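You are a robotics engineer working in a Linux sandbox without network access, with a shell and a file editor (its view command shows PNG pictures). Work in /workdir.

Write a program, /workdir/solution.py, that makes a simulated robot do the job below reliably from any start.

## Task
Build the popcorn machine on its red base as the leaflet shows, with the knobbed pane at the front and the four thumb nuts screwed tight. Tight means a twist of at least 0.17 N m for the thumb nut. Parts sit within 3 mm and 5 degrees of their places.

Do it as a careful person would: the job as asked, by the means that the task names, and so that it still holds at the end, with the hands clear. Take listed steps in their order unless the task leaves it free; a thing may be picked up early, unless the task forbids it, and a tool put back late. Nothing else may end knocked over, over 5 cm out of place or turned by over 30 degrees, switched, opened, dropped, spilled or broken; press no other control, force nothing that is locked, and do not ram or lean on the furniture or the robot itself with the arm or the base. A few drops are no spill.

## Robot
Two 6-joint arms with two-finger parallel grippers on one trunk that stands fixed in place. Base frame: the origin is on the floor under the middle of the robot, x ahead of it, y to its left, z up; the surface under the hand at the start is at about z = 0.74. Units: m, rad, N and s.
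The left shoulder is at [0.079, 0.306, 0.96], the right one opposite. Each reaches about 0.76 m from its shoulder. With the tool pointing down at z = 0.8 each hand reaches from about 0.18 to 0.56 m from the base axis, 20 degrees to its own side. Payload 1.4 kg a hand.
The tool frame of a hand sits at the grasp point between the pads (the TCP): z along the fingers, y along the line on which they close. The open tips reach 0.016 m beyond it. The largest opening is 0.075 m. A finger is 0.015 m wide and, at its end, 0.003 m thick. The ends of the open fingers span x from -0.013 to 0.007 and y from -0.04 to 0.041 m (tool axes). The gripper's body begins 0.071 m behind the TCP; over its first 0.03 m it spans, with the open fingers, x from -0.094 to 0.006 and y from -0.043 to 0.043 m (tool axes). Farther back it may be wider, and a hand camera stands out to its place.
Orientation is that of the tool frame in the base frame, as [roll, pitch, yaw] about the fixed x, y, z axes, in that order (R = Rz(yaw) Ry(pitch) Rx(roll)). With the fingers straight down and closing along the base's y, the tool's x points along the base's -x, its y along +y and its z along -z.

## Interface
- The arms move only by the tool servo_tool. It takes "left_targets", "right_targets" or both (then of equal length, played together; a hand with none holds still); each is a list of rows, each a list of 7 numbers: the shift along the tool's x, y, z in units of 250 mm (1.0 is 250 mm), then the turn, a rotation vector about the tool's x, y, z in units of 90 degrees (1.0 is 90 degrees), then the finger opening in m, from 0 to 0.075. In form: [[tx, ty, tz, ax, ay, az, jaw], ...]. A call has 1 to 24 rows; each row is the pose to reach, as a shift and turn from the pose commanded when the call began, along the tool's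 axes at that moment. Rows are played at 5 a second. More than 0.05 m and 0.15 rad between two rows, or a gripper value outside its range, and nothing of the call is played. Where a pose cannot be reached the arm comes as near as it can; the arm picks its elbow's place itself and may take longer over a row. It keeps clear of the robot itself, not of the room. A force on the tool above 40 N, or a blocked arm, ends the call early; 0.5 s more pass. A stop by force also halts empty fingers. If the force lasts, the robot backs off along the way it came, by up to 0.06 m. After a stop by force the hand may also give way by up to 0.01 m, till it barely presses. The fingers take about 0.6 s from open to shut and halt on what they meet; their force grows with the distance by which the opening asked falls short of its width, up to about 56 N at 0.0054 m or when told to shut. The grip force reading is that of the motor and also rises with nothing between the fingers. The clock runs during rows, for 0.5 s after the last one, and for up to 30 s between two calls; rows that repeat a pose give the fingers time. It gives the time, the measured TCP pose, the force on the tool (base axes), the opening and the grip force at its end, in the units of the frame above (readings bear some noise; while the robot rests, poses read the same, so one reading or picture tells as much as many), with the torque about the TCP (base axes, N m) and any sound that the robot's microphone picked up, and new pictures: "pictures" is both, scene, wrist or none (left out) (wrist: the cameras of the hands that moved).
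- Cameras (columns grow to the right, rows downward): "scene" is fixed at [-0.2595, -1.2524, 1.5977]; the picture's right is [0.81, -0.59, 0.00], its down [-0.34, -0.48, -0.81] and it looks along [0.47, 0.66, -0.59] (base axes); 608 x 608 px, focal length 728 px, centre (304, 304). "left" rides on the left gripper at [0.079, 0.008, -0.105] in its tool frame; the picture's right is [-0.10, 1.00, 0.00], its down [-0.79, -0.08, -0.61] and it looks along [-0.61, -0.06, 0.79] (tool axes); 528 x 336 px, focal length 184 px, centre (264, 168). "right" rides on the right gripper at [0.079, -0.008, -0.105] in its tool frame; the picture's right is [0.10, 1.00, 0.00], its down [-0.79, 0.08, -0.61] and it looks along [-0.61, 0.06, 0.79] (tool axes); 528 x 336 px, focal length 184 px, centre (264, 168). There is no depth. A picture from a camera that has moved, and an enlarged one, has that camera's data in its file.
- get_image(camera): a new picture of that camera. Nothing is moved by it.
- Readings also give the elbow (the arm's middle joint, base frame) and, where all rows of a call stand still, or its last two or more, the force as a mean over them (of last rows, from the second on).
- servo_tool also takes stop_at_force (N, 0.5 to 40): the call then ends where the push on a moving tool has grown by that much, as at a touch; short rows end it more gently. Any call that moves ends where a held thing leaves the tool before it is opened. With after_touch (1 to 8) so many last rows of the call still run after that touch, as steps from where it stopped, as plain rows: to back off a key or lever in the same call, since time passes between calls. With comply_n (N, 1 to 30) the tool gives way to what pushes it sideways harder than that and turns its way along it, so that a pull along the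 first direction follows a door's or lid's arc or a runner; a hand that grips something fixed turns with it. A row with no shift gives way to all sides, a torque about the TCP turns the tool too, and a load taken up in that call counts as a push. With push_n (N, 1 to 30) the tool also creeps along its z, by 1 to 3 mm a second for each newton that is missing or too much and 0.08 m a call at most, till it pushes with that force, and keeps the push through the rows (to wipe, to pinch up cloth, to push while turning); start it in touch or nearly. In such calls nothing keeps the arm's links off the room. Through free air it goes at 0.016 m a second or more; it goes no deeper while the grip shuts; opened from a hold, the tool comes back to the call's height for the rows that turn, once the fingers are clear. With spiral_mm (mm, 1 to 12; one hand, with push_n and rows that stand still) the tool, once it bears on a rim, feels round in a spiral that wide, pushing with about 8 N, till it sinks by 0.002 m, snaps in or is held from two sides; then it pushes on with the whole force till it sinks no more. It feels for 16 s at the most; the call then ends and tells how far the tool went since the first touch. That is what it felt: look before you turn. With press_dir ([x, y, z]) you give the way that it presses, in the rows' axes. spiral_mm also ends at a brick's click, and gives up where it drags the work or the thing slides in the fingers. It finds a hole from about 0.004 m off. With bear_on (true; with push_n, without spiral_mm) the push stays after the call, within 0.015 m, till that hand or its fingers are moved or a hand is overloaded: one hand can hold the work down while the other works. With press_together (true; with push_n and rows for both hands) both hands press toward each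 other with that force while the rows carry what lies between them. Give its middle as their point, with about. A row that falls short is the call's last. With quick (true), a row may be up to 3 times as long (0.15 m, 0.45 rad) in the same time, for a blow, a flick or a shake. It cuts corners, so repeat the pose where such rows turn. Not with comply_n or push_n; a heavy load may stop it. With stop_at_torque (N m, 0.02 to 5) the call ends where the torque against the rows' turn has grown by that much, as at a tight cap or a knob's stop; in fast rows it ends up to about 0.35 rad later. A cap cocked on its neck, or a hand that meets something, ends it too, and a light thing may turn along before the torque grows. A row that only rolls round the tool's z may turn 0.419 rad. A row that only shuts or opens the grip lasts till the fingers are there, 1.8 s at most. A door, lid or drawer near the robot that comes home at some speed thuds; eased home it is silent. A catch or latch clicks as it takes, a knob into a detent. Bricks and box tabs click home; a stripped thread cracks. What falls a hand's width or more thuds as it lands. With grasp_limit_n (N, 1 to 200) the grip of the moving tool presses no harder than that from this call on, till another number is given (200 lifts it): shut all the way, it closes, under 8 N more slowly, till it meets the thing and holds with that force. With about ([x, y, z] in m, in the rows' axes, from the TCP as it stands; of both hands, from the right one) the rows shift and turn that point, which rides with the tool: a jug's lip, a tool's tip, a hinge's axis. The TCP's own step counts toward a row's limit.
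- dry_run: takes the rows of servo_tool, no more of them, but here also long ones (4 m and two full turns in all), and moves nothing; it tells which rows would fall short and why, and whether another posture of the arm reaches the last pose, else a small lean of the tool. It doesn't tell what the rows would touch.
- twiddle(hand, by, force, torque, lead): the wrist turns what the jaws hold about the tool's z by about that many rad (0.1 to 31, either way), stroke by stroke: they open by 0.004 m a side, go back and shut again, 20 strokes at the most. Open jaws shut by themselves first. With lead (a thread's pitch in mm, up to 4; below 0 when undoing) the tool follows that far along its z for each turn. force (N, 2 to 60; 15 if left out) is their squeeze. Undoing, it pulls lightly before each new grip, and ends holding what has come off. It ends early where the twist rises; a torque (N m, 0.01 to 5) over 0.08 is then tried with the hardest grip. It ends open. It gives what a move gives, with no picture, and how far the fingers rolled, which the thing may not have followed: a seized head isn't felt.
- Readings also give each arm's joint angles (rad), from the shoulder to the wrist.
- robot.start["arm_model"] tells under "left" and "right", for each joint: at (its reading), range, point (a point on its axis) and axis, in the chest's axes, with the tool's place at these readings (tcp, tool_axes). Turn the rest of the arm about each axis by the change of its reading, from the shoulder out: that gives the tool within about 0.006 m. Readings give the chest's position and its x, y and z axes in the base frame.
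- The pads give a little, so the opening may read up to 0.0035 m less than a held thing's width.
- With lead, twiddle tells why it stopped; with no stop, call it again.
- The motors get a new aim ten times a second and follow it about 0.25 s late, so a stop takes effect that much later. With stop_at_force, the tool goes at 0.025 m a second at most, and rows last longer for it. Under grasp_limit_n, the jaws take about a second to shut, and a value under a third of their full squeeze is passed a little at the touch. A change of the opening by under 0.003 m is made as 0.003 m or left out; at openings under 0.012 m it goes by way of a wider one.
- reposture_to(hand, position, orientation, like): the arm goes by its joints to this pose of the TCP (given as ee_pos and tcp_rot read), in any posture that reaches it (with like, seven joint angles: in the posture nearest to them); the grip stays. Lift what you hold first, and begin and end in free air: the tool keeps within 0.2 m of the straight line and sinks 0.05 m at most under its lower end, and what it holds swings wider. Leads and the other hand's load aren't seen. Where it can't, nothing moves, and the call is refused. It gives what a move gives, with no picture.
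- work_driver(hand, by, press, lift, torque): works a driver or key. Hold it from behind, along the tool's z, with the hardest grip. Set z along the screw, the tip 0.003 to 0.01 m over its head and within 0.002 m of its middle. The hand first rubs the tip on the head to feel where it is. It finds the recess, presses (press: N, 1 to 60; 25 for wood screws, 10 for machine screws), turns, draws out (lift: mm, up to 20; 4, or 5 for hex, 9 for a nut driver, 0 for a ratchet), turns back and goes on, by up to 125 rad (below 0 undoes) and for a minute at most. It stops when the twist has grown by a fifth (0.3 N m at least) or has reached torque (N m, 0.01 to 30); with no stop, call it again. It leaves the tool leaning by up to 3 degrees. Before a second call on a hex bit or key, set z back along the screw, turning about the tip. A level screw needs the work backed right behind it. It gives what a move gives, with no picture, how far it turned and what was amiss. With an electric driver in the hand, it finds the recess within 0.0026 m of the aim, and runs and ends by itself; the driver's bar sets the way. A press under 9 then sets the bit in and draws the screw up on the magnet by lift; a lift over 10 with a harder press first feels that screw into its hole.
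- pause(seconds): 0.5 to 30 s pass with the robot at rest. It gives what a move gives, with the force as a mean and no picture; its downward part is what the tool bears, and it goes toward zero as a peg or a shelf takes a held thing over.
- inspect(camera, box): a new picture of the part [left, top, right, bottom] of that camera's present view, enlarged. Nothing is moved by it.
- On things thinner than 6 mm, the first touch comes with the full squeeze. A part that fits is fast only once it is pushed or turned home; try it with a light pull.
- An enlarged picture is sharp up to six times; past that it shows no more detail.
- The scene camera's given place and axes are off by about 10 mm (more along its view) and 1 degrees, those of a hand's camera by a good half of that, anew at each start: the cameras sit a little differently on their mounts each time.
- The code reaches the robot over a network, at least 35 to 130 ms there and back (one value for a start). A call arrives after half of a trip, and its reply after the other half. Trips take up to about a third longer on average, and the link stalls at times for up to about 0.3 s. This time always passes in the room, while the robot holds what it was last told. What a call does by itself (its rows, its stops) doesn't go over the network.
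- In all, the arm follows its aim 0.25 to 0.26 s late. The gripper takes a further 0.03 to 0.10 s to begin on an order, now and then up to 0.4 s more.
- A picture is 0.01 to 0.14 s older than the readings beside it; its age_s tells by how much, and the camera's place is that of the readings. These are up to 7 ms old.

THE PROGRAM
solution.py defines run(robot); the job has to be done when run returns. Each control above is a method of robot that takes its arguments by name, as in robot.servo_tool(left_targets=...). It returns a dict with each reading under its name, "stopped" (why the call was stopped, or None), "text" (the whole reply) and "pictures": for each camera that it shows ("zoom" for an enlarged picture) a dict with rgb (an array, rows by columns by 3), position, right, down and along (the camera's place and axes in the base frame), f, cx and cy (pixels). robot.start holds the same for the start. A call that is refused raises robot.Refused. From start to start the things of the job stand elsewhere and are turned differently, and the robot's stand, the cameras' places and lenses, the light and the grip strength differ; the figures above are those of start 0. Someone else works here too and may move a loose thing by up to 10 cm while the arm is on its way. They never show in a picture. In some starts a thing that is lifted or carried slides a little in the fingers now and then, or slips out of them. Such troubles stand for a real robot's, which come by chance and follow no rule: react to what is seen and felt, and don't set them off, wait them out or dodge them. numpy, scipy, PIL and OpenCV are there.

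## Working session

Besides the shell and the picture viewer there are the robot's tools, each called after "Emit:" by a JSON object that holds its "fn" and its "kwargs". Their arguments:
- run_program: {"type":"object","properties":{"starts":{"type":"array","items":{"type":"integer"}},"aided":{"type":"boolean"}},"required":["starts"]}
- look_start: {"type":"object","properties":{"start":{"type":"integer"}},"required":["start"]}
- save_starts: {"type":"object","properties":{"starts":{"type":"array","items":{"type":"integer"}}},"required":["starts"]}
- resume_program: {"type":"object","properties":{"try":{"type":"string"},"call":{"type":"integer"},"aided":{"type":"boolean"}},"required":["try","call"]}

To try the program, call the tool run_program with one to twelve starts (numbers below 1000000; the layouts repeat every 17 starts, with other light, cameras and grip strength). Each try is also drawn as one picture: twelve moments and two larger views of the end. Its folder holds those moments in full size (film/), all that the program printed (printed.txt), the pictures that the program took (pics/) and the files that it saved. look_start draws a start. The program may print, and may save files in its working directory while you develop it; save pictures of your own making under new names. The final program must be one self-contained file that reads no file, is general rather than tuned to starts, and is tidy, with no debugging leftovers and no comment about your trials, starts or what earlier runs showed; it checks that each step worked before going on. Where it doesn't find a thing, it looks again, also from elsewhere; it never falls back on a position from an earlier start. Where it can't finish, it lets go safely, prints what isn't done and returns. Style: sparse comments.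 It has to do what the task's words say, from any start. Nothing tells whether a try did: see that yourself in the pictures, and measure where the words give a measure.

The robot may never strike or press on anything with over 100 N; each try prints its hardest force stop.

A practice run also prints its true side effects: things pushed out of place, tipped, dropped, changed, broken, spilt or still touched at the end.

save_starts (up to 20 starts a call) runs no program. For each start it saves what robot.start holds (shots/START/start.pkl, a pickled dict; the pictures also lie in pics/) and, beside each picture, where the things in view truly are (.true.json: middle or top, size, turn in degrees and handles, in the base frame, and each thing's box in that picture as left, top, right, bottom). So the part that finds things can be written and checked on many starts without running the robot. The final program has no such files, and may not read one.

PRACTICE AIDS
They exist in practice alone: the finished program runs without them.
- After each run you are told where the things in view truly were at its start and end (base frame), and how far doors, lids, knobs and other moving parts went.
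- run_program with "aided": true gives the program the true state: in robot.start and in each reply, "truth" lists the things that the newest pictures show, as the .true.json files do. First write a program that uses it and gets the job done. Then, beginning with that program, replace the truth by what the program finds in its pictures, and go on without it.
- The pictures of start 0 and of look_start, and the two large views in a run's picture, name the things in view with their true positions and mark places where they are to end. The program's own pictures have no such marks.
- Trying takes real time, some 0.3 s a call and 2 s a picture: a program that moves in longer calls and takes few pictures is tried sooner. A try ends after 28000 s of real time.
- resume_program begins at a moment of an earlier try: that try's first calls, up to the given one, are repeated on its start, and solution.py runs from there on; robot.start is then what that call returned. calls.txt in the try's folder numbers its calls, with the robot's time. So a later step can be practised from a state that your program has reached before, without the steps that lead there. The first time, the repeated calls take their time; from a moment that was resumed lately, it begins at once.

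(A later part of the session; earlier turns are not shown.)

```bash
cd /workdir; cat src/30_vision.py src/40_arm.py src/50_world.py
```

```text
# ---------------------------------------------------------------- pictures

class Picture:
    """A hand camera's picture, with what is known of the hand that took it."""

    def __init__(self, data, arm):
        self.rgb, self.f, self.arm = data['rgb'], data['f'], arm
        self.centre = np.array([data['cx'], data['cy']]) - 0.5
        self.size = np.array(self.rgb.shape[1::-1])
        self.q, self.jaw = arm.q.copy(), arm.gap
        self.smooth = cv2.GaussianBlur(self.rgb.astype(np.float32), (0, 0), 0.7)
        self.place()

    def place(self):
        self.tool = self.arm.pose(self.q)
        self.T = self.tool @ self.arm.mount

    def project(self, points):
        local = apply(inv(self.T), points)
        return self.centre + self.f * local[..., :2] / np.maximum(local[..., 2:], MM)

    def ray(self, pixel):
        return unit(self.T[:3, :3] @ np.r_[(pixel - self.centre) / self.f, 1])

    def shows(self, points, screens=()):
        pixels = self.project(points)
        seen = (pixels > 3).all(1) & (pixels < self.size - 4).all(1)
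        for shape, T, grow in screens:
            back = inv(T)
            seen[seen] = ~shape.hides(apply(back, points[seen]), apply(back, self.T[:3, 3]), grow)
        return seen

    def sample(self, pixels):
        pixels = pixels.astype(np.float32)
        return cv2.remap(self.smooth, pixels[..., 0], pixels[..., 1], cv2.INTER_LINEAR, borderMode=cv2.BORDER_REPLICATE)


def edge_points(shape, T, picture, screens, spacing=5):
    """Visible points on the shape's edges: places, pixels and the edges' normals in the picture."""
    ends = apply(T, shape.segments(apply(inv(T), picture.T[:3, 3])))
    pixels = picture.project(ends)
    along = pixels[:, 1] - pixels[:, 0]
    ahead = (apply(inv(picture.T), ends)[..., 2] > 0.01).all(1)
    counts = np.minimum(norm(along, axis=1), 3000) * ahead / spacing
    total = np.r_[0, np.cumsum(counts)]
    marks = np.arange(0.5, total[-1])
    index = np.searchsorted(total, marks) - 1
    share = ((marks - total[index]) / counts[index])[:, None]
    points = ends[index, 0] + share * (ends[index, 1] - ends[index, 0])
    seen = picture.shows(points, [(shape, T, -0.12 * MM), *screens])
    along = unit(along[index[seen]])
    return points[seen], picture.project(points[seen]), np.c_[-along[:, 1], along[:, 0]]


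def edge_candidates(picture, pixels, normals, reach):
    """Offsets and strengths of the picture's edges across each model edge."""
    steps = np.arange(-reach - 1, reach + 2)
    across = pixels[:, None] + steps[:, None] * normals[:, None]
    along = np.c_[normals[:, 1], -normals[:, 0]][:, None]
    left, middle, right = (picture.sample(across + k * along) for k in (-1.5, 0, 1.5))
    profile = (left + middle + right) / 3
    slope = norm(profile[:, 2:] - profile[:, :-2], axis=2) / 2
    askew = (norm(right - left, axis=2)[:, 2:-2] / 3 / (slope[:, 1:-1] + 1)) ** 2
    before, here, after = slope[:, :-2], slope[:, 1:-1], slope[:, 2:]
    peaks = np.where((here > before) & (here >= after), here, 0)
    offsets = steps[2:-2] + 0.5 * (before - after) / np.minimum(before + after - 2 * here, -1e-6)
    best = np.argsort(-peaks, 1)[:, :6]
    peaks, offsets, askew = (np.take_along_axis(a, best, 1) for a in (peaks, offsets, askew))
    return offsets.clip(-reach, reach), peaks ** 2 / (peaks ** 2 + 20) * (1 + peaks / 100) / (1 + 4 * askew)


def edge_jacobian(picture, T, points, normals):
    local = apply(inv(picture.T), points)
    depth = local[:, 2:]
    rate = np.c_[normals, -(normals * local[:, :2]).sum(1, keepdims=True) / depth] * picture.f / depth @ picture.T[:3, :3].T
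    return np.c_[rate, np.cross(points - T[:3, 3], rate)]


def soft_match(misses, strengths, sigma):
    weights = strengths * np.exp(-0.5 * (misses / sigma) ** 2)
    total = weights.sum(1)
    return (weights * misses).sum(1) / (total + 1e-9), total / (total + 0.25) / (4 * max(sigma, 0.7) ** 2)


def refine(views, T, prior, spread, reaches=(12, 5, 3)):
    """Fit a pose to the edges in views of (shape, picture, screens); gives pose, score and information."""
    stiffness = np.linalg.inv(spread) if np.ndim(spread) == 2 else np.diag(np.asarray(spread, float) ** -2)
    for reach in reaches:
        found = []
        for shape, picture, screens in views:
            points, pixels, normals = edge_points(shape, T, picture, screens)
            if len(points):
                found.append((edge_jacobian(picture, T, points, normals), *edge_candidates(picture, pixels, normals, reach + 2)))
        if not found:
            return T, 0.0, stiffness
        J, offsets, strengths = map(np.concatenate, zip(*found))
        step, home = np.zeros(6), diff(prior, T)
        for sigma in np.geomspace(reach / 2, max(reach / 6, 0.6), 8):
            miss, weight = soft_match(offsets - (J @ step)[:, None], strengths, sigma)
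            information = J.T @ (J * weight[:, None]) + stiffness
            step += np.linalg.solve(information, J.T @ (weight * miss) + stiffness @ (home - step))
        T = nudge(T, step)
    hits = (strengths.clip(0, 1) * np.exp(-0.5 * ((offsets - (J @ step)[:, None]) / 0.8) ** 2)).max(1)
    return T, hits.sum() / (len(hits) + 5), information


def edge_field(image, blur):
    """Edge directions as doubled angles, nearly free of contrast."""
    gx, gy = cv2.Sobel(image, -1, 1, 0) / 8, cv2.Sobel(image, -1, 0, 1) / 8
    xx, xy, yy = (gx * gx).sum(2), (gx * gy).sum(2), (gy * gy).sum(2)
    return cv2.GaussianBlur(np.dstack([xx - yy, 2 * xy]) / (xx + yy + 60)[..., None], (0, 0), blur)


def doubled(normals):
    return np.c_[normals[:, 0] ** 2 - normals[:, 1] ** 2, 2 * normals[:, 0] * normals[:, 1]].astype(np.float32)


def peaks_of(response, count, window):
    response = response.astype(np.float32)
    rows, columns = np.nonzero(response == cv2.dilate(response, np.ones((window, window))))
    best = np.argsort(-response[rows, columns])[:count]
    return np.c_[columns[best], rows[best]]


def shifted(view, T, spread, reach, count=3):
    """Poses near T at which the shape's edges, slid across the picture, fit best."""
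    shape, picture, screens = view
    points, pixels, normals = edge_points(shape, T, picture, screens)
    if len(points) < 8:
        return []
    field = np.pad(edge_field(picture.smooth, 2), ((reach, reach), (reach, reach), (0, 0)))
    side = 2 * reach + 1
    response = sum(field[v:v + side, u:u + side] @ n for (u, v), n in zip(pixels.round().astype(int), doubled(normals)))
    J = edge_jacobian(picture, T, points, normals)
    stiffness = np.linalg.inv(spread) if np.ndim(spread) == 2 else np.diag(np.asarray(spread, float) ** -2)
    solve = np.linalg.solve(J.T @ J / len(J) + stiffness * 4, J.T @ normals / len(J))
    return [nudge(T, solve @ (peak - reach)) for peak in peaks_of(response, count, 7)]


def fit(views, prior, spread, reach=40):
    starts = shifted(views[0], prior, spread, reach) + [prior]
    return max((refine(views, T, prior, spread) for T in starts), key=lambda result: result[1])


def colour_scores(picture, pixels):
    """How much the pixels look like each of COLOURS, judged against the table's grey."""
    r, g, b = np.moveaxis(np.log(picture.sample(pixels) / picture.arm.grey + 0.03), -1, 0)

    def over(value, width=0.07):
        return 0.5 + 0.5 * np.tanh(value / width / 2)

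    plain = over(0.3 - abs(r - g)) * over(0.38 - abs(g - b))
    return np.stack([over(r - g - 0.6), over(g - b - 0.5) * over(0.65 - r + g), over(-0.3 - np.maximum(r, g)),
                     over(g - 0.1) * over(0.3 - r + g) * over(0.6 - g + b), plain], -1)


def colour_match(view, T):
    shape, picture, screens = view
    points = apply(T, shape.spots[:, :3])
    seen = picture.shows(points, [(shape, T, -0.7 * MM), *screens])
    if not seen.any():
        return 0.5
    scores = colour_scores(picture, picture.project(points[seen])[None])[0]
    kinds = shape.spots[seen, 3].astype(int)
    return np.mean([scores[kinds == kind, kind].mean() for kind in set(kinds)])


# ---------------------------------------------------------------- one arm

OPEN = 0.075
STIFFNESS = np.array([80, 80, 80, 20, 20, 20])
DEADBAND = np.array([4.5, 12, 12, 10, 6, 5.5]) * 1e-3
GIVE = np.array([0, 0.8, 1.1, 4, 3.5, 0]) * 1e-3
LASH = np.array([1.9, 0, 0, 0, 0, 1.1]) * 1e-3


class Arm:
    """Moves one arm by its joints and keeps the difference between read and true angles."""

    def __init__(self, robot, name):
        self.robot, self.name, self.side = robot, name, 1 if name == 'left' else -1
        self.aim = None
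        self.read(robot.start)
        self.given_mount = inv(self.read_pose) @ self.camera_of(robot.start['pictures'][name])
        self.mount, self.offset, self.give = self.given_mount, np.zeros(6), GIVE
        self.aim, self.in_step = self.q, False
        self.sag = np.zeros(6)
        self.jaw, self.held, self.grey = OPEN, None, np.full(3, 95.0)

    @staticmethod
    def camera_of(data):
        return pose(data['position'], Rotation.from_matrix(np.c_[data['right'], data['down'], data['along']]).as_matrix())

    def read(self, reply):
        angles = Rotation.from_euler('xyz', reply[self.name + '_tcp_rot'])
        self.read_pose = pose(reply[self.name + '_ee_pos'], angles.as_matrix())
        self.take(self.read_pose)
        self.gap = reply[self.name + '_finger_gap']

    def take(self, T):
        self.q = inverse(T, self.side)[0]
        if self.aim is not None:
            self.q -= LASH * np.tanh((self.aim - self.q) / 0.002)

    def error(self, q):
        return self.offset + self.give * weight_torque(q, self.side)

    def pose(self, q=None):
        q = self.q if q is None else q
        return forward(q + self.error(q), self.side)

    def joints(self, T):
        """The readings at which the tool truly has these poses, and the room left to the limits."""
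        q, room = inverse(T, self.side)
        q = q - self.error(q)
        return q, np.minimum(room, np.minimum(q - LOW, HIGH - q).min(-1))

    def photo(self, box=None):
        if box is None:
            data = self.robot.get_image(camera=self.name)['pictures'][self.name]
        else:
            data = self.robot.inspect(camera=self.name, box=[float(v) for v in box])['pictures']['zoom']
        self.take(self.camera_of(data) @ inv(self.given_mount))
        return Picture(data, self)

    def pixels(self, points, q=None):
        """Where points lie in the camera's whole view, and how far ahead of it."""
        lens = self.robot.start['pictures'][self.name]
        local = apply(inv(self.pose(q) @ self.mount), points)
        return lens['f'] * local[..., :2] / np.maximum(local[..., 2:], MM) + (lens['cx'], lens['cy']), local[..., 2]

    def view_size(self):
        return np.array(self.robot.start['pictures'][self.name]['rgb'].shape[1::-1])

    def close_up(self, points, most=5.0):
        size = self.view_size()
        pixels = self.pixels(points)[0].clip(0, size)
        low, high = pixels.min(0), pixels.max(0)
        span = size * np.clip(((high - low + 16) / size).max(), 1 / most, 1)
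        corner = ((low + high - span) / 2).clip(0, size - span)
        return self.photo([*corner, *(corner + span)])

    def resync(self, q=None):
        """Give the arm an absolute aim, since its rows are all relative to the last one."""
        q = (self.q if q is None else q).clip(LOW + 0.02, HIGH - 0.02)
        T, s = forward(q, self.side), -self.side
        like = [s * q[0], q[1], 0, q[2], q[3], s * q[4] + PI / 2, s * q[5]]
        try:
            reply = self.robot.reposture_to(hand=self.name, position=T[:3, 3].tolist(), like=[float(a) for a in like],
                                            orientation=Rotation.from_matrix(T[:3, :3]).as_euler('xyz').tolist())
        except self.robot.Refused:
            return
        self.aim, self.in_step = q, not reply['stopped']
        self.read(reply)

    def send(self, aims, jaw=None, **options):
        """Play joint aims, a row each; long steps are split. False if the arm did not get through."""
        self.jaw = self.jaw if jaw is None else float(np.clip(jaw, 0, OPEN))
        rows = [self.aim]
        for aim in np.clip(aims, LOW + 0.005, HIGH - 0.005):
            step = diff(forward(aim, self.side), forward(rows[-1], self.side))
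            count = 1 + int(max(norm(step[:3]) / 0.045, norm(step[3:]) / 0.135))
            rows += list(np.linspace(rows[-1], aim, count + 1)[1:])
        for first in range(1, len(rows), 24):
            batch = np.array(rows[first:first + 24])
            steps = diff(inv(forward(self.aim, self.side)) @ forward(batch, self.side), np.eye(4))
            table = np.c_[steps[:, :3] / 0.25, steps[:, 3:] / (PI / 2), [self.jaw] * len(batch)]
            reply = self.robot.servo_tool(**{self.name + '_targets': table.tolist()}, **options)
            self.aim = batch[-1]
            self.read(reply)
            if reply['stopped'] or any(key.startswith(self.name + ' hand') for key in reply):
                self.aim, self.in_step = self.q, False
                return False
        return True

    def glide(self, path, speed=1.0):
        """Follow joint waypoints, easing into and out of each leg."""
        rows, start = [], self.aim
        for goal in np.asarray(path) + self.sag:
            T = forward(np.linspace(start, goal, 9), self.side)
            steps = diff(T[1:], T[:-1])
            length = max(norm(steps[:, :3], axis=1).max() / 0.043, norm(steps[:, 3:], axis=1).max() / 0.13) * 8 / speed
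            pace = np.r_[0.4, np.ones(int(length)), 0.4]
            rows += list(start + (np.cumsum(pace) / pace.sum())[:, None] * (goal - start))
            start = goal
        return self.send(rows + rows[-1:])

    def grip(self, jaw, rows=4, **options):
        return self.send([self.aim] * rows, jaw, **options)


# ---------------------------------------------------------------- things and free paths

class Thing:
    """A part, whose pose is kept relative to what carries it: the table, a hand or the base."""

    def __init__(self, name, shape, T, carrier=None):
        self.name, self.shape, self.carrier, self.local = name, shape, carrier, T
        self.kind = None

    def pose(self):
        return self.local if self.carrier is None else self.carrier.pose() @ self.local

    def put(self, T, carrier=None):
        self.carrier, self.local = carrier, T if carrier is None else inv(carrier.pose()) @ T

    def distance(self, points, T=None, within=0.1):
        local = apply(inv(self.pose() if T is None else T), points.reshape(-1, 3))
        hull = self.shape.hull
        out = norm(np.maximum(np.maximum(hull.min(0) - local, local - hull.max(0)), 0), axis=1)
        near = out < within
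        out[near] = np.maximum(self.shape.distance(local[near]), np.where(out[near] > 0, out[near], -1))
        return out.reshape(points.shape[:-1])


ARM_BALLS = [(1, (0, 0, z), 0.05) for z in (0, .07, .14, .2, .264)]
ARM_BALLS += [(2, (-.06, 0, z), 0.04) for z in (0, .06, .12, .18, .245)] + [(3, (0, 0, .074), 0.048)]


def arm_balls(q, side, jaw):
    """Centres and radii of spheres that fill the arm; the hand's come first."""
    F, hand = frames(q, side), hand_balls(jaw, side)
    links = np.stack([apply(F[link], at) for link, at, _ in ARM_BALLS], -2)
    return np.concatenate([apply(F[6], hand[:, :3]), links], -2), np.r_[hand[:, 3], [r for _, _, r in ARM_BALLS]]


class World:
    def __init__(self, robot):
        self.left, self.right = Arm(robot, 'left'), Arm(robot, 'right')
        self.table, self.things = 0.74, []
        body = Shape().block(310, 860, 760, 852).drum(70, 852, 70, 1600, (-40, 0))
        for side in (-1, 1):
            body.drum(110, 852, 110, 1010, (60, 300 * side))
        self.body = Thing('robot', body, np.eye(4))
        self.random = np.random.default_rng(0)

    def other(self, arm):
        return self.left if arm is self.right else self.right

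    def clearance(self, arm, q, jaw, skip=(), load=None, partner=True):
        """Least distance from the arm, and from a load (thing, pose in the tool), to everything else."""
        q = np.atleast_2d(q)
        true = q + arm.error(q)
        centres, radii = arm_balls(true, arm.side, jaw)
        own = np.arange(len(radii)) >= len(radii) - len(ARM_BALLS)
        if load:
            points = apply(forward(true, arm.side) @ load[1], load[0].shape.hull)
            centres = np.concatenate([centres, points], 1)
            radii, own = np.r_[radii, np.zeros(points.shape[1])], np.r_[own, np.zeros(points.shape[1], bool)]
            skip = (*skip, load[0])
        least = (centres[..., 2] - radii).min(1) - self.table
        least = np.minimum(least, (self.body.distance(centres[:, ~own]) - radii[~own]).min(1) - 0.005)
        for thing in self.things:
            if thing not in skip:
                least = np.minimum(least, (thing.distance(centres) - radii).min(1))
        if partner:
            other = self.other(arm)
            theirs, sizes = arm_balls(other.q + other.error(other.q), other.side, other.gap)
            near = norm(centres[:, ::4, None] - theirs[::4], axis=-1).min((1, 2)) < 0.25
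            if near.any():
                apart = norm(centres[near, :, None] - theirs, axis=-1) - radii[:, None] - sizes
                least[near] = np.minimum(least[near], apart.min((1, 2)) - 0.005)
        return least

    def route(self, arm, goal, margin=0.025):
        """Joint waypoints to the goal through free air, by a small roadmap."""
        load = arm.held and (arm.held, arm.held.local)
        jaw = max(arm.gap, arm.jaw)

        def clear(q):
            return self.clearance(arm, q, jaw, load=load)

        def span(a, b):
            return norm((a - b) * (0.45, 0.4, 0.35, 0.22, 0.18, 0.13), axis=-1)

        def free(a, b):
            q = np.linspace(a, b, 3 + int(span(a, b) / 0.012))
            need = np.minimum(margin, (at_ends - 0.002 + 0.15 * span(q[:, None], ends)).min(1))
            return (clear(q[::4]) >= need[::4]).all() and (clear(q) >= need).all()

        ends = np.array([arm.q, goal])
        at_ends = clear(ends)
        if free(*ends):
            return [goal]
        nodes, blocked, passed = ends, {(0, 1)}, set()
        for scatter in (0.15, 0.3, 0.5):
            T = arm.pose(ends)[:, None]
            lifts = grid((0, 0.04, 0.09, 0.15), (0, 0.04, 0.09, 0.15))
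            backed = arm.joints(pose(lifts[0][:, None] * Z) @ T @ pose(-lifts[1][:, None] * Z))[0].reshape(-1, 6)
            mixed = arm.q + self.random.random((120, 1)) * (goal - arm.q) + self.random.normal(0, scatter, (120, 6))
            fresh = np.r_[backed, mixed + scatter * np.array([0, -1, 0, -1, 0, 0])].clip(LOW + 0.06, HIGH - 0.06)
            fresh[:, 2] = np.maximum(fresh[:, 2], 0.5)
            nodes = np.r_[nodes, fresh[clear(fresh) >= np.minimum(margin, at_ends.min() + 0.008)]]
            cost = span(nodes[:, None], nodes) + 0.05
            for i, j in blocked:
                cost[i, j] = cost[j, i] = np.inf
            for _ in range(150):
                before = dijkstra(cost, indices=1, return_predecessors=True)[1]
                path = [0]
                while path[-1] != 1 and before[path[-1]] >= 0:
                    path.append(before[path[-1]])
                if path[-1] != 1:
                    break
                for i, j in zip(path, path[1:]):
                    if (i, j) not in passed and not free(nodes[i], nodes[j]):
                        cost[i, j] = cost[j, i] = np.inf
                        blocked.add((i, j))
                        break
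                    passed.add((i, j))
                else:
                    return list(nodes[path[1:]])
        if margin > 0.012:
            return self.route(arm, goal, 0.012)
        raise Trouble('no free way for the %s arm' % arm.name)

    def travel(self, arm, goal):
        if not arm.in_step and self.clearance(arm, arm.q, arm.gap, load=arm.held and (arm.held, arm.held.local))[0] > 0.02:
            arm.resync()
        if not arm.glide(self.route(arm, goal), 0.7 if arm.held else 1.0):
            raise Trouble('the %s arm was stopped on its way' % arm.name)

    def screens(self, picture, thing=None):
        """What may hide the thing in the picture."""
        out = [(hand_solids(picture.jaw), picture.tool, 0.0015)]
        out += [(other.shape, other.pose(), 0.001) for other in self.things if other is not thing and len(other.shape.lines)]
        other = self.other(picture.arm)
        return out + [(hand_solids(other.gap), other.pose(), 0.003)]
```

```bash
cd /workdir; cat src/60_survey.py src/62_search.py src/64_kinds.py
```

```text
# ---------------------------------------------------------------- calibration

def hand_screen(picture):
    return [(hand_solids(picture.jaw), picture.tool, 0.003)]


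def whitener(covariance):
    return np.linalg.inv(np.linalg.cholesky(covariance))


def find_mount(pictures):
    """The camera's place on the hand, from pictures of the shut and the open fingers."""
    for picture in pictures:
        picture.T = picture.arm.given_mount
    views = [(finger_edges(picture.jaw), picture, ()) for picture in pictures]
    T, score, _ = fit(views, np.eye(4), [0.007] * 3 + [0.012] * 3, 70)
    return inv(T) @ pictures[0].T, score


def solve_arms(arms, mounts, sightings, base, table):
    """Joint errors and camera mounts that make all sightings of the base agree; gives its pose and the misfits."""
    terms = []
    for picture, T, information in sightings:
        J = jacobian(picture.q, picture.arm.side)
        J[:, :3] += np.cross(J[:, 3:], T[:3, 3] - picture.tool[:3, 3])
        covariance = 4 * np.linalg.inv(information) + J.T @ J * 0.001 ** 2 + np.eye(6) * 0.0001 ** 2
        terms.append((inv(picture.T) @ T, whitener(covariance)))
    seen, weights = map(np.array, zip(*terms))
    q = np.array([picture.q for picture, _, _ in sightings])
    owner = np.array([arms.index(picture.arm) for picture, _, _ in sightings])
    level = upright((*base[:2, 3], table + BASE_TOP), yaw_of(base))

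    def misfits(x):
        out = np.zeros((len(q), 6))
        for k, (arm, (offset, mount, give)) in enumerate(zip(arms, x[6:].reshape(-1, 3, 6))):
            arm.offset, arm.mount, arm.give = offset, nudge(arm.given_mount, mount), GIVE + give
            mine = owner == k
            if mine.any():
                out[mine] = diff(arm.pose(q[mine]) @ arm.mount @ seen[mine], nudge(level, x[:6]))
        return (weights @ out[..., None])[..., 0]

    def residuals(x):
        out = misfits(x)
        out = [(out / np.sqrt(1 + (out ** 2).sum(1, keepdims=True) / 40)).ravel(), x / spread]
        for arm in arms:
            if arm in mounts:
                out.append(diff(inv(arm.mount @ inv(mounts[arm])), np.eye(4)) / ([0.0006, 0.0003, 0.0008] + [0.005, 0.004, 0.006]))
        return np.concatenate(out)

    spread = np.r_[0.1, 0.1, 0.002, 3e-4, 3e-4, 0.5, ([0.03] * 6 + [0.006] * 3 + [0.01] * 3 + list(GIVE * 0.5 + 1e-5)) * len(arms)]
    x = least_squares(residuals, np.zeros(len(spread)), x_scale=spread, max_nfev=30).x
    return nudge(level, x[:6]), norm(misfits(x), axis=1)


# ---------------------------------------------------------------- finding things on the table

CELL = 0.0025
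AREA = np.array([(0.16, -0.84), (0.86, 0.54)])
LYING = np.array([0.01, 0.01, 0.0015, 0.006, 0.006, 0.15])
ROUGH = np.array([0.02, 0.02, 0.015, 0.04, 0.04, 0.15])


def table_grey(pictures, table):
    points = grid(np.arange(0.3, 0.7, 0.01), np.arange(-0.6, 0.4, 0.01), [table]).T
    colours = np.concatenate([p.sample(p.project(points)[None])[0][p.shows(points, hand_screen(p))] for p in pictures])
    return np.median(colours[np.ptp(colours, axis=1) < 0.35 * colours.max(1)], 0)


class Survey:
    """Pictures of the table, seen as maps of edges and colours at any height."""

    def __init__(self, world, pictures):
        self.world, self.pictures, self.maps = world, pictures, {}
        for picture in pictures:
            picture.place()
        self.cells = np.stack(np.meshgrid(*(np.arange(*span, CELL) for span in AREA.T), indexing='ij'), -1)

    def map(self, level):
        if level not in self.maps:
            points = np.dstack([self.cells, np.full(self.cells.shape[:2], self.world.table + level)])
            total, weights = 0, 1e-6
            for picture in self.pictures:
                coarse = points[::4, ::4]
                seen = picture.shows(coarse.reshape(-1, 3), hand_screen(picture)).reshape(coarse.shape[:2])
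                seen = cv2.resize(cv2.erode(np.uint8(seen), np.ones((2, 2))), points.shape[1::-1], interpolation=cv2.INTER_NEAREST)
                pixels = picture.project(points)
                weight = np.float32(seen / norm(points - picture.T[:3, 3], axis=-1) ** 4)[..., None]
                total = total + weight * np.dstack([edge_field(picture.sample(pixels), 1), colour_scores(picture, pixels)])
                weights = weights + weight
            self.maps[level] = np.float32(total / weights)
        return self.maps[level]

    def propose(self, shape, level, count):
        """Upright poses at which the shape's edges and colours at that level fit the map best."""
        lines = shape.lines[(abs(shape.lines[..., 2] - level) < 0.0035).all(1)]
        lengths = norm(lines[:, 1] - lines[:, 0], axis=1)
        index = np.repeat(np.arange(len(lines)), 1 + (lengths / CELL).astype(int))
        share = (np.arange(len(index)) - np.searchsorted(index, index) + 0.5) / np.bincount(index)[index]
        points = lines[index, 0] + share[:, None] * (lines[index, 1] - lines[index, 0])
        spots = shape.spots[abs(shape.spots[:, 2] - level) < 0.022]
        radius = norm(np.r_[points, spots[:, :3]][:, :2], axis=1).max()
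        half, layers = int(radius / CELL) + 2, self.map(level)
        best, best_yaw = np.full(layers.shape[:2], -1.0), np.zeros(layers.shape[:2])
        for yaw in np.arange(0, shape.period + 1e-6, min(0.2, 0.009 / radius)):
            R, kernel = turn(2, yaw), np.zeros((2 * half + 1, 2 * half + 1, layers.shape[2]), np.float32)
            along = unit(lines[index, 1] - lines[index, 0]) @ R.T
            i, j = (np.round((points @ R.T)[:, :2] / CELL).astype(int) + half).T
            np.add.at(kernel[..., :2], (i, j), doubled(along * (1, -1, 0)) * 2 / len(points))
            i, j = (np.round((spots[:, :3] @ R.T)[:, :2] / CELL).astype(int) + half).T
            np.add.at(kernel, (i, j, 2 + spots[:, 3].astype(int)), 1 / len(spots))
            response = sum(cv2.filter2D(layers[..., k], -1, kernel[..., k], borderType=cv2.BORDER_CONSTANT)
                           for k in range(layers.shape[2]) if kernel[..., k].any())
            best_yaw[response > best] = yaw
            best = np.maximum(best, response)
        return [upright((*self.cells[i, j], self.world.table), best_yaw[i, j]) for j, i in peaks_of(best, count, 9)]

    def judge(self, shape, T, thing=None, spread=LYING, count=3):
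        """The pose fitted in the pictures that show the place best, and how well it looks there."""
        points, ranked = apply(T, shape.hull[::max(1, len(shape.hull) // 40)]), []
        for picture in self.pictures:
            if picture.shows(points).mean() > 0.4:
                screens = self.world.screens(picture, thing)
                ranked.append((picture.shows(points, screens).mean() ** 2 / norm(picture.T[:3, 3] - T[:3, 3]), picture, screens))
        results = []
        for worth, picture, screens in sorted(ranked, key=lambda item: -item[0])[:count]:
            view = (shape, picture, screens)
            fitted, score, _ = fit([view], T, spread, 50 if spread is ROUGH else 12)
            results.append((score * colour_match(view, fitted), worth, fitted))
        if not results:
            return 0.0, T
        score = np.average([r[0] for r in results], weights=[r[1] + 1e-6 for r in results])
        return score, max(results, key=lambda r: r[0] * r[1])[2]

    def find(self, kind, spread=LYING, thing=None, count=5):
        """Places where a thing of this kind may stand, the likeliest first, as (score, pose)."""
        found, shape, lift = [], kind.shape, pose(kind.floor * Z)
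        for T in self.propose(Shape(shape.period).add(shape, lift), kind.level, 30):
            middle = apply(T, [(0, 0, 0.008)])
            if len(found) < count and all(other.distance(middle)[0] > 0.004 for other in self.world.things if other is not thing):
                turns = (0, PI) if shape.period == 2 * PI else (0,)
                found.append(max((self.judge(shape, T @ lift @ upright((0, 0, 0), a), thing, spread) for a in turns), key=lambda r: r[0]))
        return sorted(found, key=lambda r: -r[0]) or [(0.0, None)]


# ---------------------------------------------------------------- the parts and where to grip them

def degrees(first, last, step):
    return np.radians(np.arange(first, last + 1e-6, step))


def round_grips(z, tilts):
    heading, tilt = grid(degrees(0, 345, 15), tilts)
    return tool(z * MM * Z, heading, tilt), 0.3 * abs(tilt - 0.15)


def flat_grips(points, tilts, headings=(0, PI)):
    index, heading, tilt = grid(range(len(points)), headings, tilts)
    points = np.array(points, float)[index.astype(int)]
    return tool(points[:, :3] * MM, heading, tilt), points[:, 3] + 0.3 * abs(tilt - 0.1)


def wall_grips(radius, z, angles, tilts, cost=0.0):
    poses, costs = flat_grips([(0, radius, z, cost)], tilts)
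    return (upright((0, 0, 0), angles)[:, None] @ poses).reshape(-1, 4, 4), np.tile(costs, len(angles))


def joined(*families):
    return tuple(np.concatenate(column) for column in zip(*families))


class Kind:
    """A shape, its level that shows best from above, and grips with their costs and the width they close on."""

    def __init__(self, shape, level, width, grips, floor=0.0):
        self.shape, self.level, self.width, self.floor = shape, level * MM, width * MM, floor * MM
        self.grips, self.costs = grips


def pane_kind(a, knob=False):
    top = [(x, 0, 119, abs(x) / 250) for x in (-40, -20, 0, 20, 40)]
    sides = [flat_grips([(x, 0, z, 0.4) for z in (85, 112)], degrees(45, 90, 15), [heading])
             for x, heading in ((12 - a / 2, 0), (a / 2 - 12, PI))]
    return Kind(pane_shape(a, knob), 129, 3, joined(flat_grips(top, degrees(-30, 60, 10)), *sides))


TILTS = degrees(-20, 50, 10)
KINDS = {
    'base': Kind(base_shape(), 50, 0, (None, None), floor=50),
    'pan': Kind(pan_shape(), 20, 3, joined(wall_grips(47.5, 22, np.array([0, PI]), TILTS),
                                           wall_grips(62.5, 22, np.array([1, 3]) * PI / 2, TILTS, 0.2))),
    'heater': Kind(heater_shape(), 22, 51, round_grips(20, TILTS)),
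    'pot': Kind(pot_shape(), 48, 4, wall_grips(42.5, 48, degrees(0, 345, 15), TILTS)),
    'stirrer': Kind(stirrer_shape(), 8, 18, round_grips(29, TILTS)),
    'lid': Kind(lid_shape(), 7, 21, round_grips(31, TILTS)),
    'post': Kind(post_shape(), 157, 20, flat_grips([(0, 0, z, abs(z - 135) / 500) for z in (70, 95, 135, 150)],
                                                   degrees(-30, 100, 10), degrees(0, 270, 90))),
    'narrow pane': pane_kind(118),
    'wide pane': pane_kind(148),
    'knobbed pane': pane_kind(148, True),
    'roof': Kind(roof_shape(), 8, 16, flat_grips([(x, -10, 27, abs(x) / 100) for x in (-20, 0, 20)], TILTS)),
    'nut': Kind(nut_shape(), 11, 25, round_grips(17, TILTS)),
    'cup': Kind(cup_shape(), 41, 41, round_grips(39, TILTS)),
    'sign': Kind(sign_shape(), 62, 4, joined(
        flat_grips([(x, 0, 56, abs(x) / 250) for x in (-35, -18, 0, 18, 35)], degrees(-30, 60, 10)),
        *[flat_grips([(x, 0, 48, 0.3)], degrees(45, 90, 15), [heading]) for x, heading in ((-46, 0), (46, PI))])),
}
RACKS = (
    ('pane rack', pane_rack(), 0.134, [('sign', (0, 0, 13)), ('knobbed pane', (0, 50, 5)), ('narrow pane', (0, 100, 5)),
                                       ('narrow pane', (0, 150, 5)), ('wide pane', (0, 200, 5))]),
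    ('post rack', post_rack(), 0.163, [('post', (0, y, 6)) for y in (-90, -30, 30, 90)]),
)
```

```bash
cd /workdir; cat src/70_scene.py dev/harness.py dev/w_learn.py dev/load.py dev/lay.py build.sh; ls runs; ls runs/013_start7
```

```text
# ---------------------------------------------------------------- learning the scene

def viewpoints(arm, target, distance, heading, pitch, roll):
    """Tool poses from which the camera sees the target beside the fingers."""
    R = tool(np.zeros(3), heading, pitch, roll)[..., :3, :3]
    return pose(target - R @ (-np.sin(0.3), 0, np.cos(0.3)) * distance[:, None] - R @ arm.mount[:3, 3], R)


def bearing(arm, point):
    return np.arctan2(*(point - shoulder(arm.side))[1::-1])


class Scene(World):
    """Calibrates the arms and finds the parts."""

    def add(self, name, T):
        thing = Thing(name, KINDS[name].shape, T)
        thing.kind = KINDS[name]
        self.things.append(thing)
        return thing

    def named(self, name):
        return [thing for thing in self.things if thing.name == name]

    def rest(self, arm):
        self.travel(arm, inverse(tool(shoulder(arm.side) + (0.12, 0.2 * arm.side, 0.1), 1.03 * arm.side, 0.5), arm.side)[0])

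    def sweep(self, arm, shift=0.0):
        """Pictures of the table from above, on this arm's side."""
        pictures, (width, height) = [], arm.view_size()
        if arm.jaw < OPEN and not arm.held:
            arm.grip(OPEN)
        for heading in np.array((-0.15, -0.9) if arm is self.left else (-0.7, -0.1, 0.55)) + shift:
            for r, z, pitch in ((0.26, 1.0, 0.05), (0.32, 1.1, 0.45)):
                p = shoulder(arm.side) * (1, 1, 0) + turn(2, heading) @ (r, 0, z)
                T = tool(p + np.arange(0, 0.12, 0.02)[:, None] * Z, heading, pitch + np.arange(6) * 0.12)
                q, room = inverse(T, arm.side)
                usable = np.flatnonzero((room > 0.03) & (self.clearance(arm, q, OPEN) > 0.025))
                if len(usable):
                    self.travel(arm, q[usable[0]])
                    pictures += [arm.photo([left * width, 0, (left + 0.5) * width, height / 2]) for left in (0.04, 0.46)]
        return pictures

    def finger_pictures(self, arm):
        width, height = arm.view_size()
        pictures = []
        for jaw in (0, OPEN):
            arm.grip(jaw, 7)
            pictures.append(arm.photo([0.3 * width, 0.3 * height, 0.7 * width, 0.7 * height]))
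        return pictures

    def circle_round(self, arm, T, count=10):
        """Pictures of the base from postures that differ as much as they can."""
        draw, target = self.random.uniform, T[:3, 3]
        q, room = arm.joints(viewpoints(arm, target, draw(0.24, 0.42, 3000), bearing(arm, target) + draw(-1.3, 1.3, 3000),
                                        draw(-0.2, 0.9, 3000), draw(-2, 2, 3000)))
        q = q[room > 0.15][:300]
        q = q[self.clearance(arm, q, OPEN) > 0.03]
        chosen, pictures = list(q[:1]), []
        while 0 < len(chosen) < count:
            chosen.append(q[norm((q[:, None] - chosen) * (3, 1, 1, 1, 1.3, 0.7), axis=2).min(1).argmax()])
        while chosen:
            try:
                self.travel(arm, chosen.pop(int(norm(arm.q - chosen, axis=1).argmin())))
                pictures.append(arm.close_up(target + grid((-0.12, 0.12), (-0.12, 0.12), (-0.02, 0.02)).T))
            except Trouble:
                continue
        self.rest(arm)
        return pictures

    def calibrate(self, T, mounts):
        """Work out both arms' errors from views of the base; gives the base's pose and those views."""
        arms, shape = [self.left, self.right], KINDS['base'].shape
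        pictures = [picture for arm in arms for picture in self.circle_round(arm, T)]
        for spread, reach in (([0.02] * 3 + [0.04] * 3, 100), ([0.004] * 3 + [0.01] * 3, 30), ([0.003] * 3 + [0.01] * 3, 15)):
            sightings = []
            for picture in pictures:
                picture.place()
                seen, score, information = fit([(shape, picture, hand_screen(picture))], T, spread, reach)
                if score > 0.5:
                    sightings.append((picture, seen, information))
            if len(sightings) < 6:
                raise Trouble('the base was not seen often enough')
            T, misfits = solve_arms(arms, mounts, sightings, T, self.table)
        if min(sum(p.arm is arm and m < 6 for (p, _, _), m in zip(sightings, misfits)) for arm in arms) < 7:
            raise Trouble('the views of the base disagree')
        return T, pictures

    def facing(self, T, pictures):
        """The base's pose, turned so that the label is at its front."""
        redness = []
        for way in (1, -1):
            points, scores = apply(T, grid((-70, -40, 30, 75), [-83.5 * way], (-10, -36)).T * MM), [0.5]
            for picture in pictures:
                picture.place()
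                if unit(picture.T[:3, 3] - points.mean(0)) @ T[:3, 1] * way < -0.15:
                    seen = picture.shows(points, hand_screen(picture))
                    scores += list(colour_scores(picture, picture.project(points)[None])[0, seen, 0])
            redness.append(np.mean(scores))
        return T @ upright((0, 0, 0), PI * (redness[0] > redness[1]))

    def learn(self):
        arms, mounts = (self.left, self.right), {}
        self.things = [Thing('unseen', Shape().block(700, 1800, 0, 190), pose((0.6, 0, self.table)))]
        for arm in arms:
            self.rest(arm)
        for attempt in range(3):
            pictures = []
            for arm in arms:
                own = self.sweep(arm, 0.15 * attempt * (-1) ** attempt)
                arm.grey, pictures = table_grey(own, self.table), pictures + own
                mount, score = find_mount(self.finger_pictures(arm))
                if score > 0.6:
                    arm.mount = mounts[arm] = mount
                self.rest(arm)
            unseen, self.things = self.things, []
            try:
                found = Survey(self, [p for p in pictures if p.arm is self.right]).find(KINDS['base'], ROUGH)
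                self.things = unseen
                T, views = self.calibrate(found[0][1], mounts)
                self.table, self.things = T[2, 3] - BASE_TOP, []
                self.base = self.add('base', self.facing(T, pictures + views))
                self.take_stock(Survey(self, pictures))
                return
            except Trouble as trouble:
                print('Looking again:', trouble)
                self.things = unseen
        raise Trouble('not all parts were found')

    def take_stock(self, survey):
        for name, rack, level, slots in RACKS:
            whole = Shape(rack.period).add(rack)
            for kind, at in slots:
                whole.add(KINDS[kind].shape, pose(np.array(at) * MM))
            score, T = survey.find(Kind(whole, level / MM, 0, (None, None)))[0]
            if score < 0.2:
                raise Trouble('the %s was not found' % name)
            self.things.append(Thing(name, rack, T))
            for kind, at in slots:
                self.add(kind, T @ pose(np.array(at) * MM))
        self.fence_leaflet(survey)
        for name in ('roof', 'pan', 'pot', 'lid', 'heater', 'cup', 'stirrer', 'nut', 'nut', 'nut', 'nut'):
            score, T = survey.find(KINDS[name])[0]
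            if score < 0.25:
                raise Trouble('the %s was not found' % name)
            self.add(name, T)
        parts = [thing for thing in self.things if thing.kind]
        self.table_edge = min(apply(part.pose(), part.shape.hull)[:, 0].min() for part in parts) - 0.01

    def fence_leaflet(self, survey):
        """The leaflet on its stand shows as the largest pale patch at the back."""
        pale = (survey.map(0.008)[..., 2 + COLOURS.index('cream')] > 0.7) & (survey.cells[..., 0] > 0.55)
        pale = cv2.morphologyEx(cv2.morphologyEx(np.uint8(pale), cv2.MORPH_OPEN, np.ones((3, 3))), cv2.MORPH_CLOSE, np.ones((9, 9)))
        count, labels, stats, _ = cv2.connectedComponentsWithStats(pale)
        for label in range(1, count):
            if stats[label, cv2.CC_STAT_AREA] * CELL ** 2 > 0.012 and stats[label, cv2.CC_STAT_WIDTH] * CELL > 0.25:
                points = survey.cells[labels == label]
                front, (right, left) = np.percentile(points[:, 0], 2), np.percentile(points[:, 1], (1, 99))
                shape = Shape()
                for k in range(4):
                    shape.block(200, (left - right) / MM, 0, 70 + 60 * k, (100 + 25 * k, 0))
                self.things.append(Thing('leaflet', shape, pose((front, (left + right) / 2, self.table))))




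# ================================================================ development harness (not part of the program)
import pickle,os,time,sys,traceback
np.set_printoptions(precision=1,suppress=True,linewidth=220)
_log=open('log.txt','w',buffering=1)
def log(*a): print('[%d]'%Spy.n,*a,file=_log)
class Spy:
    n=0
    def __init__(s,r): s.r=r;s.start=r.start;s.Refused=r.Refused;s.last=r.start
    def __getattr__(s,name):
        def call(**kw):
            Spy.n+=1
            try: out=getattr(s.r,name)(**kw)
            except s.Refused as e: log('REFUSED',name,e);raise
            odd={k:v for k,v in out.items() if v is not None and not k.startswith(('left_','right_','chest')) and 'joints allow' not in k and k not in('text','time','pictures','truth') and not(k=='camera')}
            if odd: log('  !',name,str(odd)[:300])
            if 'right_ee_pos' in out: s.last=out
            return out
        return call
_fit=fit;os.makedirs('fits',exist_ok=True);FITS=dict(on=False,k=0)
def fit(views,prior,spread,reach=40):
    out=_fit(views,prior,spread,reach)
    if FITS['on']:
        FITS['k']+=1;name='%04d_%d'%(Spy.n,FITS['k']);ims=[]
        for shape,p,screens in views:
            im=p.rgb.copy()
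            for u,v in edge_points(shape,out[0],p,screens,6)[1]: cv2.circle(im,(int(u*16),int(v*16)),9,(0,255,255),-1,cv2.LINE_AA,4)
            ims.append(im[::-1,::-1,::-1])
        cv2.imwrite('fits/%s.jpg'%name,np.hstack(ims))
        kind=[k for k,v in KINDS.items() if v.shape is views[0][0]]
        log('   fit',name,kind,'%.2f'%out[1],diff(out[0],prior)*1000)
        if kind: pickle.dump((kind[0],out[0],prior,spread,[(p.rgb,p.f,p.centre,p.T,p.tool,p.jaw,p.arm.grey,[(s.solids,s.opaque,T,g) for s,T,g in sc]) for _,p,sc in views]),open('fits/%s.pkl'%name,'wb'))
    return out
def save(job,tag):
    def ref(c): return None if c is None else ('arm',c.name) if isinstance(c,Arm) else ('thing',job.things.index(c))
    things=[dict({k:v for k,v in vars(t).items() if k not in('shape','kind','carrier')},carrier=ref(t.carrier),shape=None if t.kind else vars(t.shape)) for t in job.things]
    arms={a.name:dict({k:v for k,v in vars(a).items() if k not in('robot','held')},held=ref(a.held)) for a in(job.left,job.right)}
    rest={k:v for k,v in vars(job).items() if k not in('things','left','right','body','base','robot')}
    pickle.dump((Spy.n,things,arms,rest,job.left.robot.start),open('cp_%s.pkl'%tag,'wb'));log('CHECKPOINT',tag,'time %.0f'%job.left.robot.last['time'])
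def restore(cls,robot,path):
    n,things,arms,rest,start=pickle.load(open(path,'rb'));Spy.n=n;robot.start=start;job=cls(robot);vars(job).update(rest)
    for d in things:
        t=Thing(d['name'],None,None);vars(t).update(d);job.things.append(t)
        if d['shape'] is None: t.kind=KINDS[t.name];t.shape=t.kind.shape
        else: t.kind=None;t.shape=Shape();vars(t.shape).update(d['shape'])
    def deref(c): return c and(getattr(job,c[1]) if c[0]=='arm' else job.things[c[1]])
    for t in job.things: t.carrier=deref(t.carrier)
    for k,d in arms.items(): a=getattr(job,k);vars(a).update(d);a.held=deref(a.held)
    job.base=job.named('base')[0];return job
def run(robot):
    robot=Spy(robot);t0=time.time();job=Scene(robot);job.learn();save(job,'learn');log('real',time.time()-t0,'table',job.table,job.table_edge)
    for t in job.things: log(t.name,t.pose()[:3,3]*1000,np.degrees(yaw_of(t.pose())).round())
import glob,sys,pickle
sys.path.insert(0,'/workdir/dev')
for _f in sorted(glob.glob('/workdir/src/*.py')): exec(compile(open(_f).read(),_f,'exec'))
np.set_printoptions(precision=3,suppress=True,linewidth=200)
from util import mont
import inspect as _insp
def defaults(f): return {k:v.default for k,v in _insp.signature(f).parameters.items() if v.default is not _insp._empty and not isinstance(v.default,bool)}
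def draw(views,T,z=1,gamma=1):
    shape,pic,screens=views
    im=cv2.resize(np.uint8((pic.rgb/255.)**gamma*255),None,fx=z,fy=z,interpolation=cv2.INTER_CUBIC)
    for u,v in edge_points(shape,T,pic,screens,5)[1]: cv2.circle(im,(int(((u+.5)*z-.5)*16),int(((v+.5)*z-.5)*16)),9,(0,255,255),-1,cv2.LINE_AA,4)
    return im
def fitdims(make,par,obs,R=(8,5,3,3),free=None,sd=3.):
    """obs: [T, [(kwargs,picture,screens)], spread]"""
    par=dict(par);keys=free or list(par);T0=[o[0].copy() for o in obs];n=len(keys)
    for reach in R:
        B=[];cache={}
        for m,(T,views,spread) in enumerate(obs):
            for kw,p,sc in views:
                key=str(kw)
                if key not in cache: cache[key]=[make(**kw,**par)]+[make(**kw,**{**par,k:par[k]+.1}) for k in keys]
                sh,*alt=cache[key];pts,px,nr=edge_points(sh,T,p,sc,3)
                if not len(pts): continue
                eye=apply(inv(T),p.T[:3,3]);S=sh.segments(eye);L=apply(inv(T),pts);D=S[:,1]-S[:,0]
                t=np.clip(((L[:,None]-S[:,0])*D).sum(2)/((D*D).sum(1)+1e-18),0,1);i=norm(S[:,0]+t[...,None]*D-L[:,None],axis=2).argmin(1);t=t[np.arange(len(i)),i][:,None]
                J=np.zeros((len(pts),n+6*len(obs)));J[:,n+6*m:n+6*m+6]=edge_jacobian(p,T,pts,nr)
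                for k,a in enumerate(alt):
                    A=a.segments(eye)[i];J[:,k]=((p.project(apply(T,A[:,0]+t*(A[:,1]-A[:,0])))-px)*nr).sum(1)/.1
                B.append((J,*edge_candidates(p,px,nr,reach+2)))
        J,C,Q=map(np.concatenate,zip(*B));d=np.zeros(J.shape[1])
        P=np.diag(np.concatenate([[sd]*n]+[o[2] for o in obs])**-2.);e=np.concatenate([[0]*n]+[diff(a,o[0]) for a,o in zip(T0,obs)])
        for sig in np.geomspace(reach/2,max(reach/6,.6),10):
            r,w=soft_match(C-(J@d)[:,None],Q,sig);H=J.T@(J*w[:,None])+P;d+=np.linalg.solve(H,J.T@(w*r)+P@(e-d))
        for k,key in enumerate(keys): par[key]+=d[k]
        for m,o in enumerate(obs): o[0]=nudge(o[0],d[n+6*m:n+6*m+6])
    s=np.sqrt(np.diag(np.linalg.inv(H)))
    print(', '.join('%s=%.2f(%.2f)'%(k,par[k],x) for k,x in zip(keys,s)))
    return par
import json,glob,numpy as np
def layout(k):
    out={}
    for f in sorted(glob.glob('/workdir/shots/%d/pics/*.true.json'%k)):
        for t in json.load(open(f))['things']:
            out[(t['name'],tuple(t['centre']))]=t
    return list(out.values())
if __name__=='__main__':
    import cv2
    from util import mont
    ims=[]
    for k in range(17):
        im=np.full((400,400,3),255,np.uint8);s=300
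        def P(x,y): return (int(160-y*s),int(330-x*s))
        for t in layout(k):
            c=t['centre'];a=np.radians(t['yaw']);R=np.array([[np.cos(a),-np.sin(a)],[np.sin(a),np.cos(a)]])
            pts=[P(*(c[:2]+R@[i*t['size'][0]/2,j*t['size'][1]/2])) for i,j in((1,1),(-1,1),(-1,-1),(1,-1))]
            n=t['name']
            if any(w in n for w in('pot','ring','cup','stirrer')): cv2.circle(im,P(*c[:2]),int(t['size'][0]/2*s),(0,0,255),1)
            else: cv2.polylines(im,[np.array(pts)],True,(255,0,0) if 'base' in n else (0,0,0),1)
            if 'pane' not in n and 'post' not in n: cv2.putText(im,n.split()[-1][:4],(P(*c[:2])[0]-12,P(*c[:2])[1]+3),0,0.35,(0,120,0))
        for y in(.3,-.3): cv2.circle(im,P(.06,y),3,(0,0,0),-1)
        cv2.circle(im,P(.06,-.3),int(.41*s),(200,200,200),1)
        cv2.putText(im,str(k),(5,95),0,0.6,(255,0,0))
        ims.append(im[80:320,20:])
    mont(ims,4,'a')
#!/bin/bash
# ./build.sh [wrapper.py] : concatenates src (and the development harness and a wrapper) into solution.py
cd /workdir; cat src/*.py > solution.py
if [ -n "$1" ]; then cat dev/harness.py dev/$1 >> solution.py; fi
python -m py_compile solution.py && wc -l < solution.py
002_start6
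003_start6
004_start0
004_start12
005_start6
005_start8
006_start6
007_start3
008_start3
009_start7
010_start13
011_start0
012_start1
012_start10
012_start13
012_start16
012_start3
012_start7
013_start7
calls.txt
cp_learn.pkl
film
film.png
fits
log.txt
pics
printed.txt
solution.py
```

```bash
cd /workdir; cat runs/013_start7/log.txt | cut -c1-200 | grep -v 'times; it has' | tail -40; tail -5 runs/013_start7/calls.txt; cat dev/util.py; python dev/lay.py; ls start0/pics shots/0/pics
```

```text
[88] CHECKPOINT learn time 115
[88] real 113.17475366592407 table 0.7376253817445455 0.2922194066665733
[88] base [ 570.6 -181.5  787.6] -109.0
[88] pane rack [429.2  42.6 739.1] -91.0
[88] sign [429.2  42.7 752.1] -91.0
[88] knobbed pane [479.2  41.6 744.3] -91.0
[88] narrow pane [529.2  40.5 744.4] -91.0
[88] narrow pane [579.2  39.4 744.5] -91.0
[88] wide pane [629.1  38.4 744.7] -91.0
[88] post rack [534.8 199.7 738.4] 89.0
[88] post [624.8 198.2 744.6] 89.0
[88] post [564.8 199.2 744.5] 89.0
[88] post [504.8 200.2 744.4] 89.0
[88] post [444.8 201.2 744.2] 89.0
[88] leaflet [ 752.5 -526.3  737.6] 0.0
[88] roof [ 605.4 -598.4  740.8] 107.0
[88] pan [ 369.6 -600.5  737.8] 4.0
[88] pot [ 676.8 -383.5  737.5] -1.0
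[88] lid [ 478.6 -393.2  737.3] -2.0
[88] heater [ 339.2 -478.8  738.9] 1.0
[88] cup [339.1 -90.5 736.8] 3.0
[88] stirrer [ 343.3 -250.   737.4] 78.0
[88] nut [328.6 119.9 737.7] 0.0
[88] nut [357.9  61.8 737.6] 0.0
[88] nut [365.3 -11.3 737.6] 0.0
[88] nut [329.3 186.6 737.7] 0.0
84 109.0 s servo_tool
85 109.1 s inspect
86 111.1 s servo_tool
87 111.2 s inspect
88 114.7 s servo_tool
import cv2,numpy as np,pickle,glob
def mont(ims,cols,name,labels=None,size=None):
    ims=[np.ascontiguousarray(i) for i in ims]
    if size: ims=[cv2.resize(i,size,interpolation=cv2.INTER_AREA) for i in ims]
    h=max(i.shape[0] for i in ims);w=max(i.shape[1] for i in ims)
    rows=(len(ims)+cols-1)//cols;M=np.zeros((rows*h,cols*w,3),np.uint8)
    for k,i in enumerate(ims):
        y,x=k//cols*h,k%cols*w;M[y:y+i.shape[0],x:x+i.shape[1]]=i
        if labels: cv2.putText(M,str(labels[k]),(x+4,y+16),0,0.5,(255,255,0),1,cv2.LINE_AA)
    cv2.imwrite('/workdir/tmp/'+name+'.png',M[:,:,::-1])
shots/0/pics:
000_left.json
000_left.png
000_left.true.json
000_right.json
000_right.png
000_right.true.json
000_scene.json
000_scene.png
000_scene.true.json

start0/pics:
000_left.json
000_left.png
000_right.json
000_right.png
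000_scene.json
000_scene.png
```

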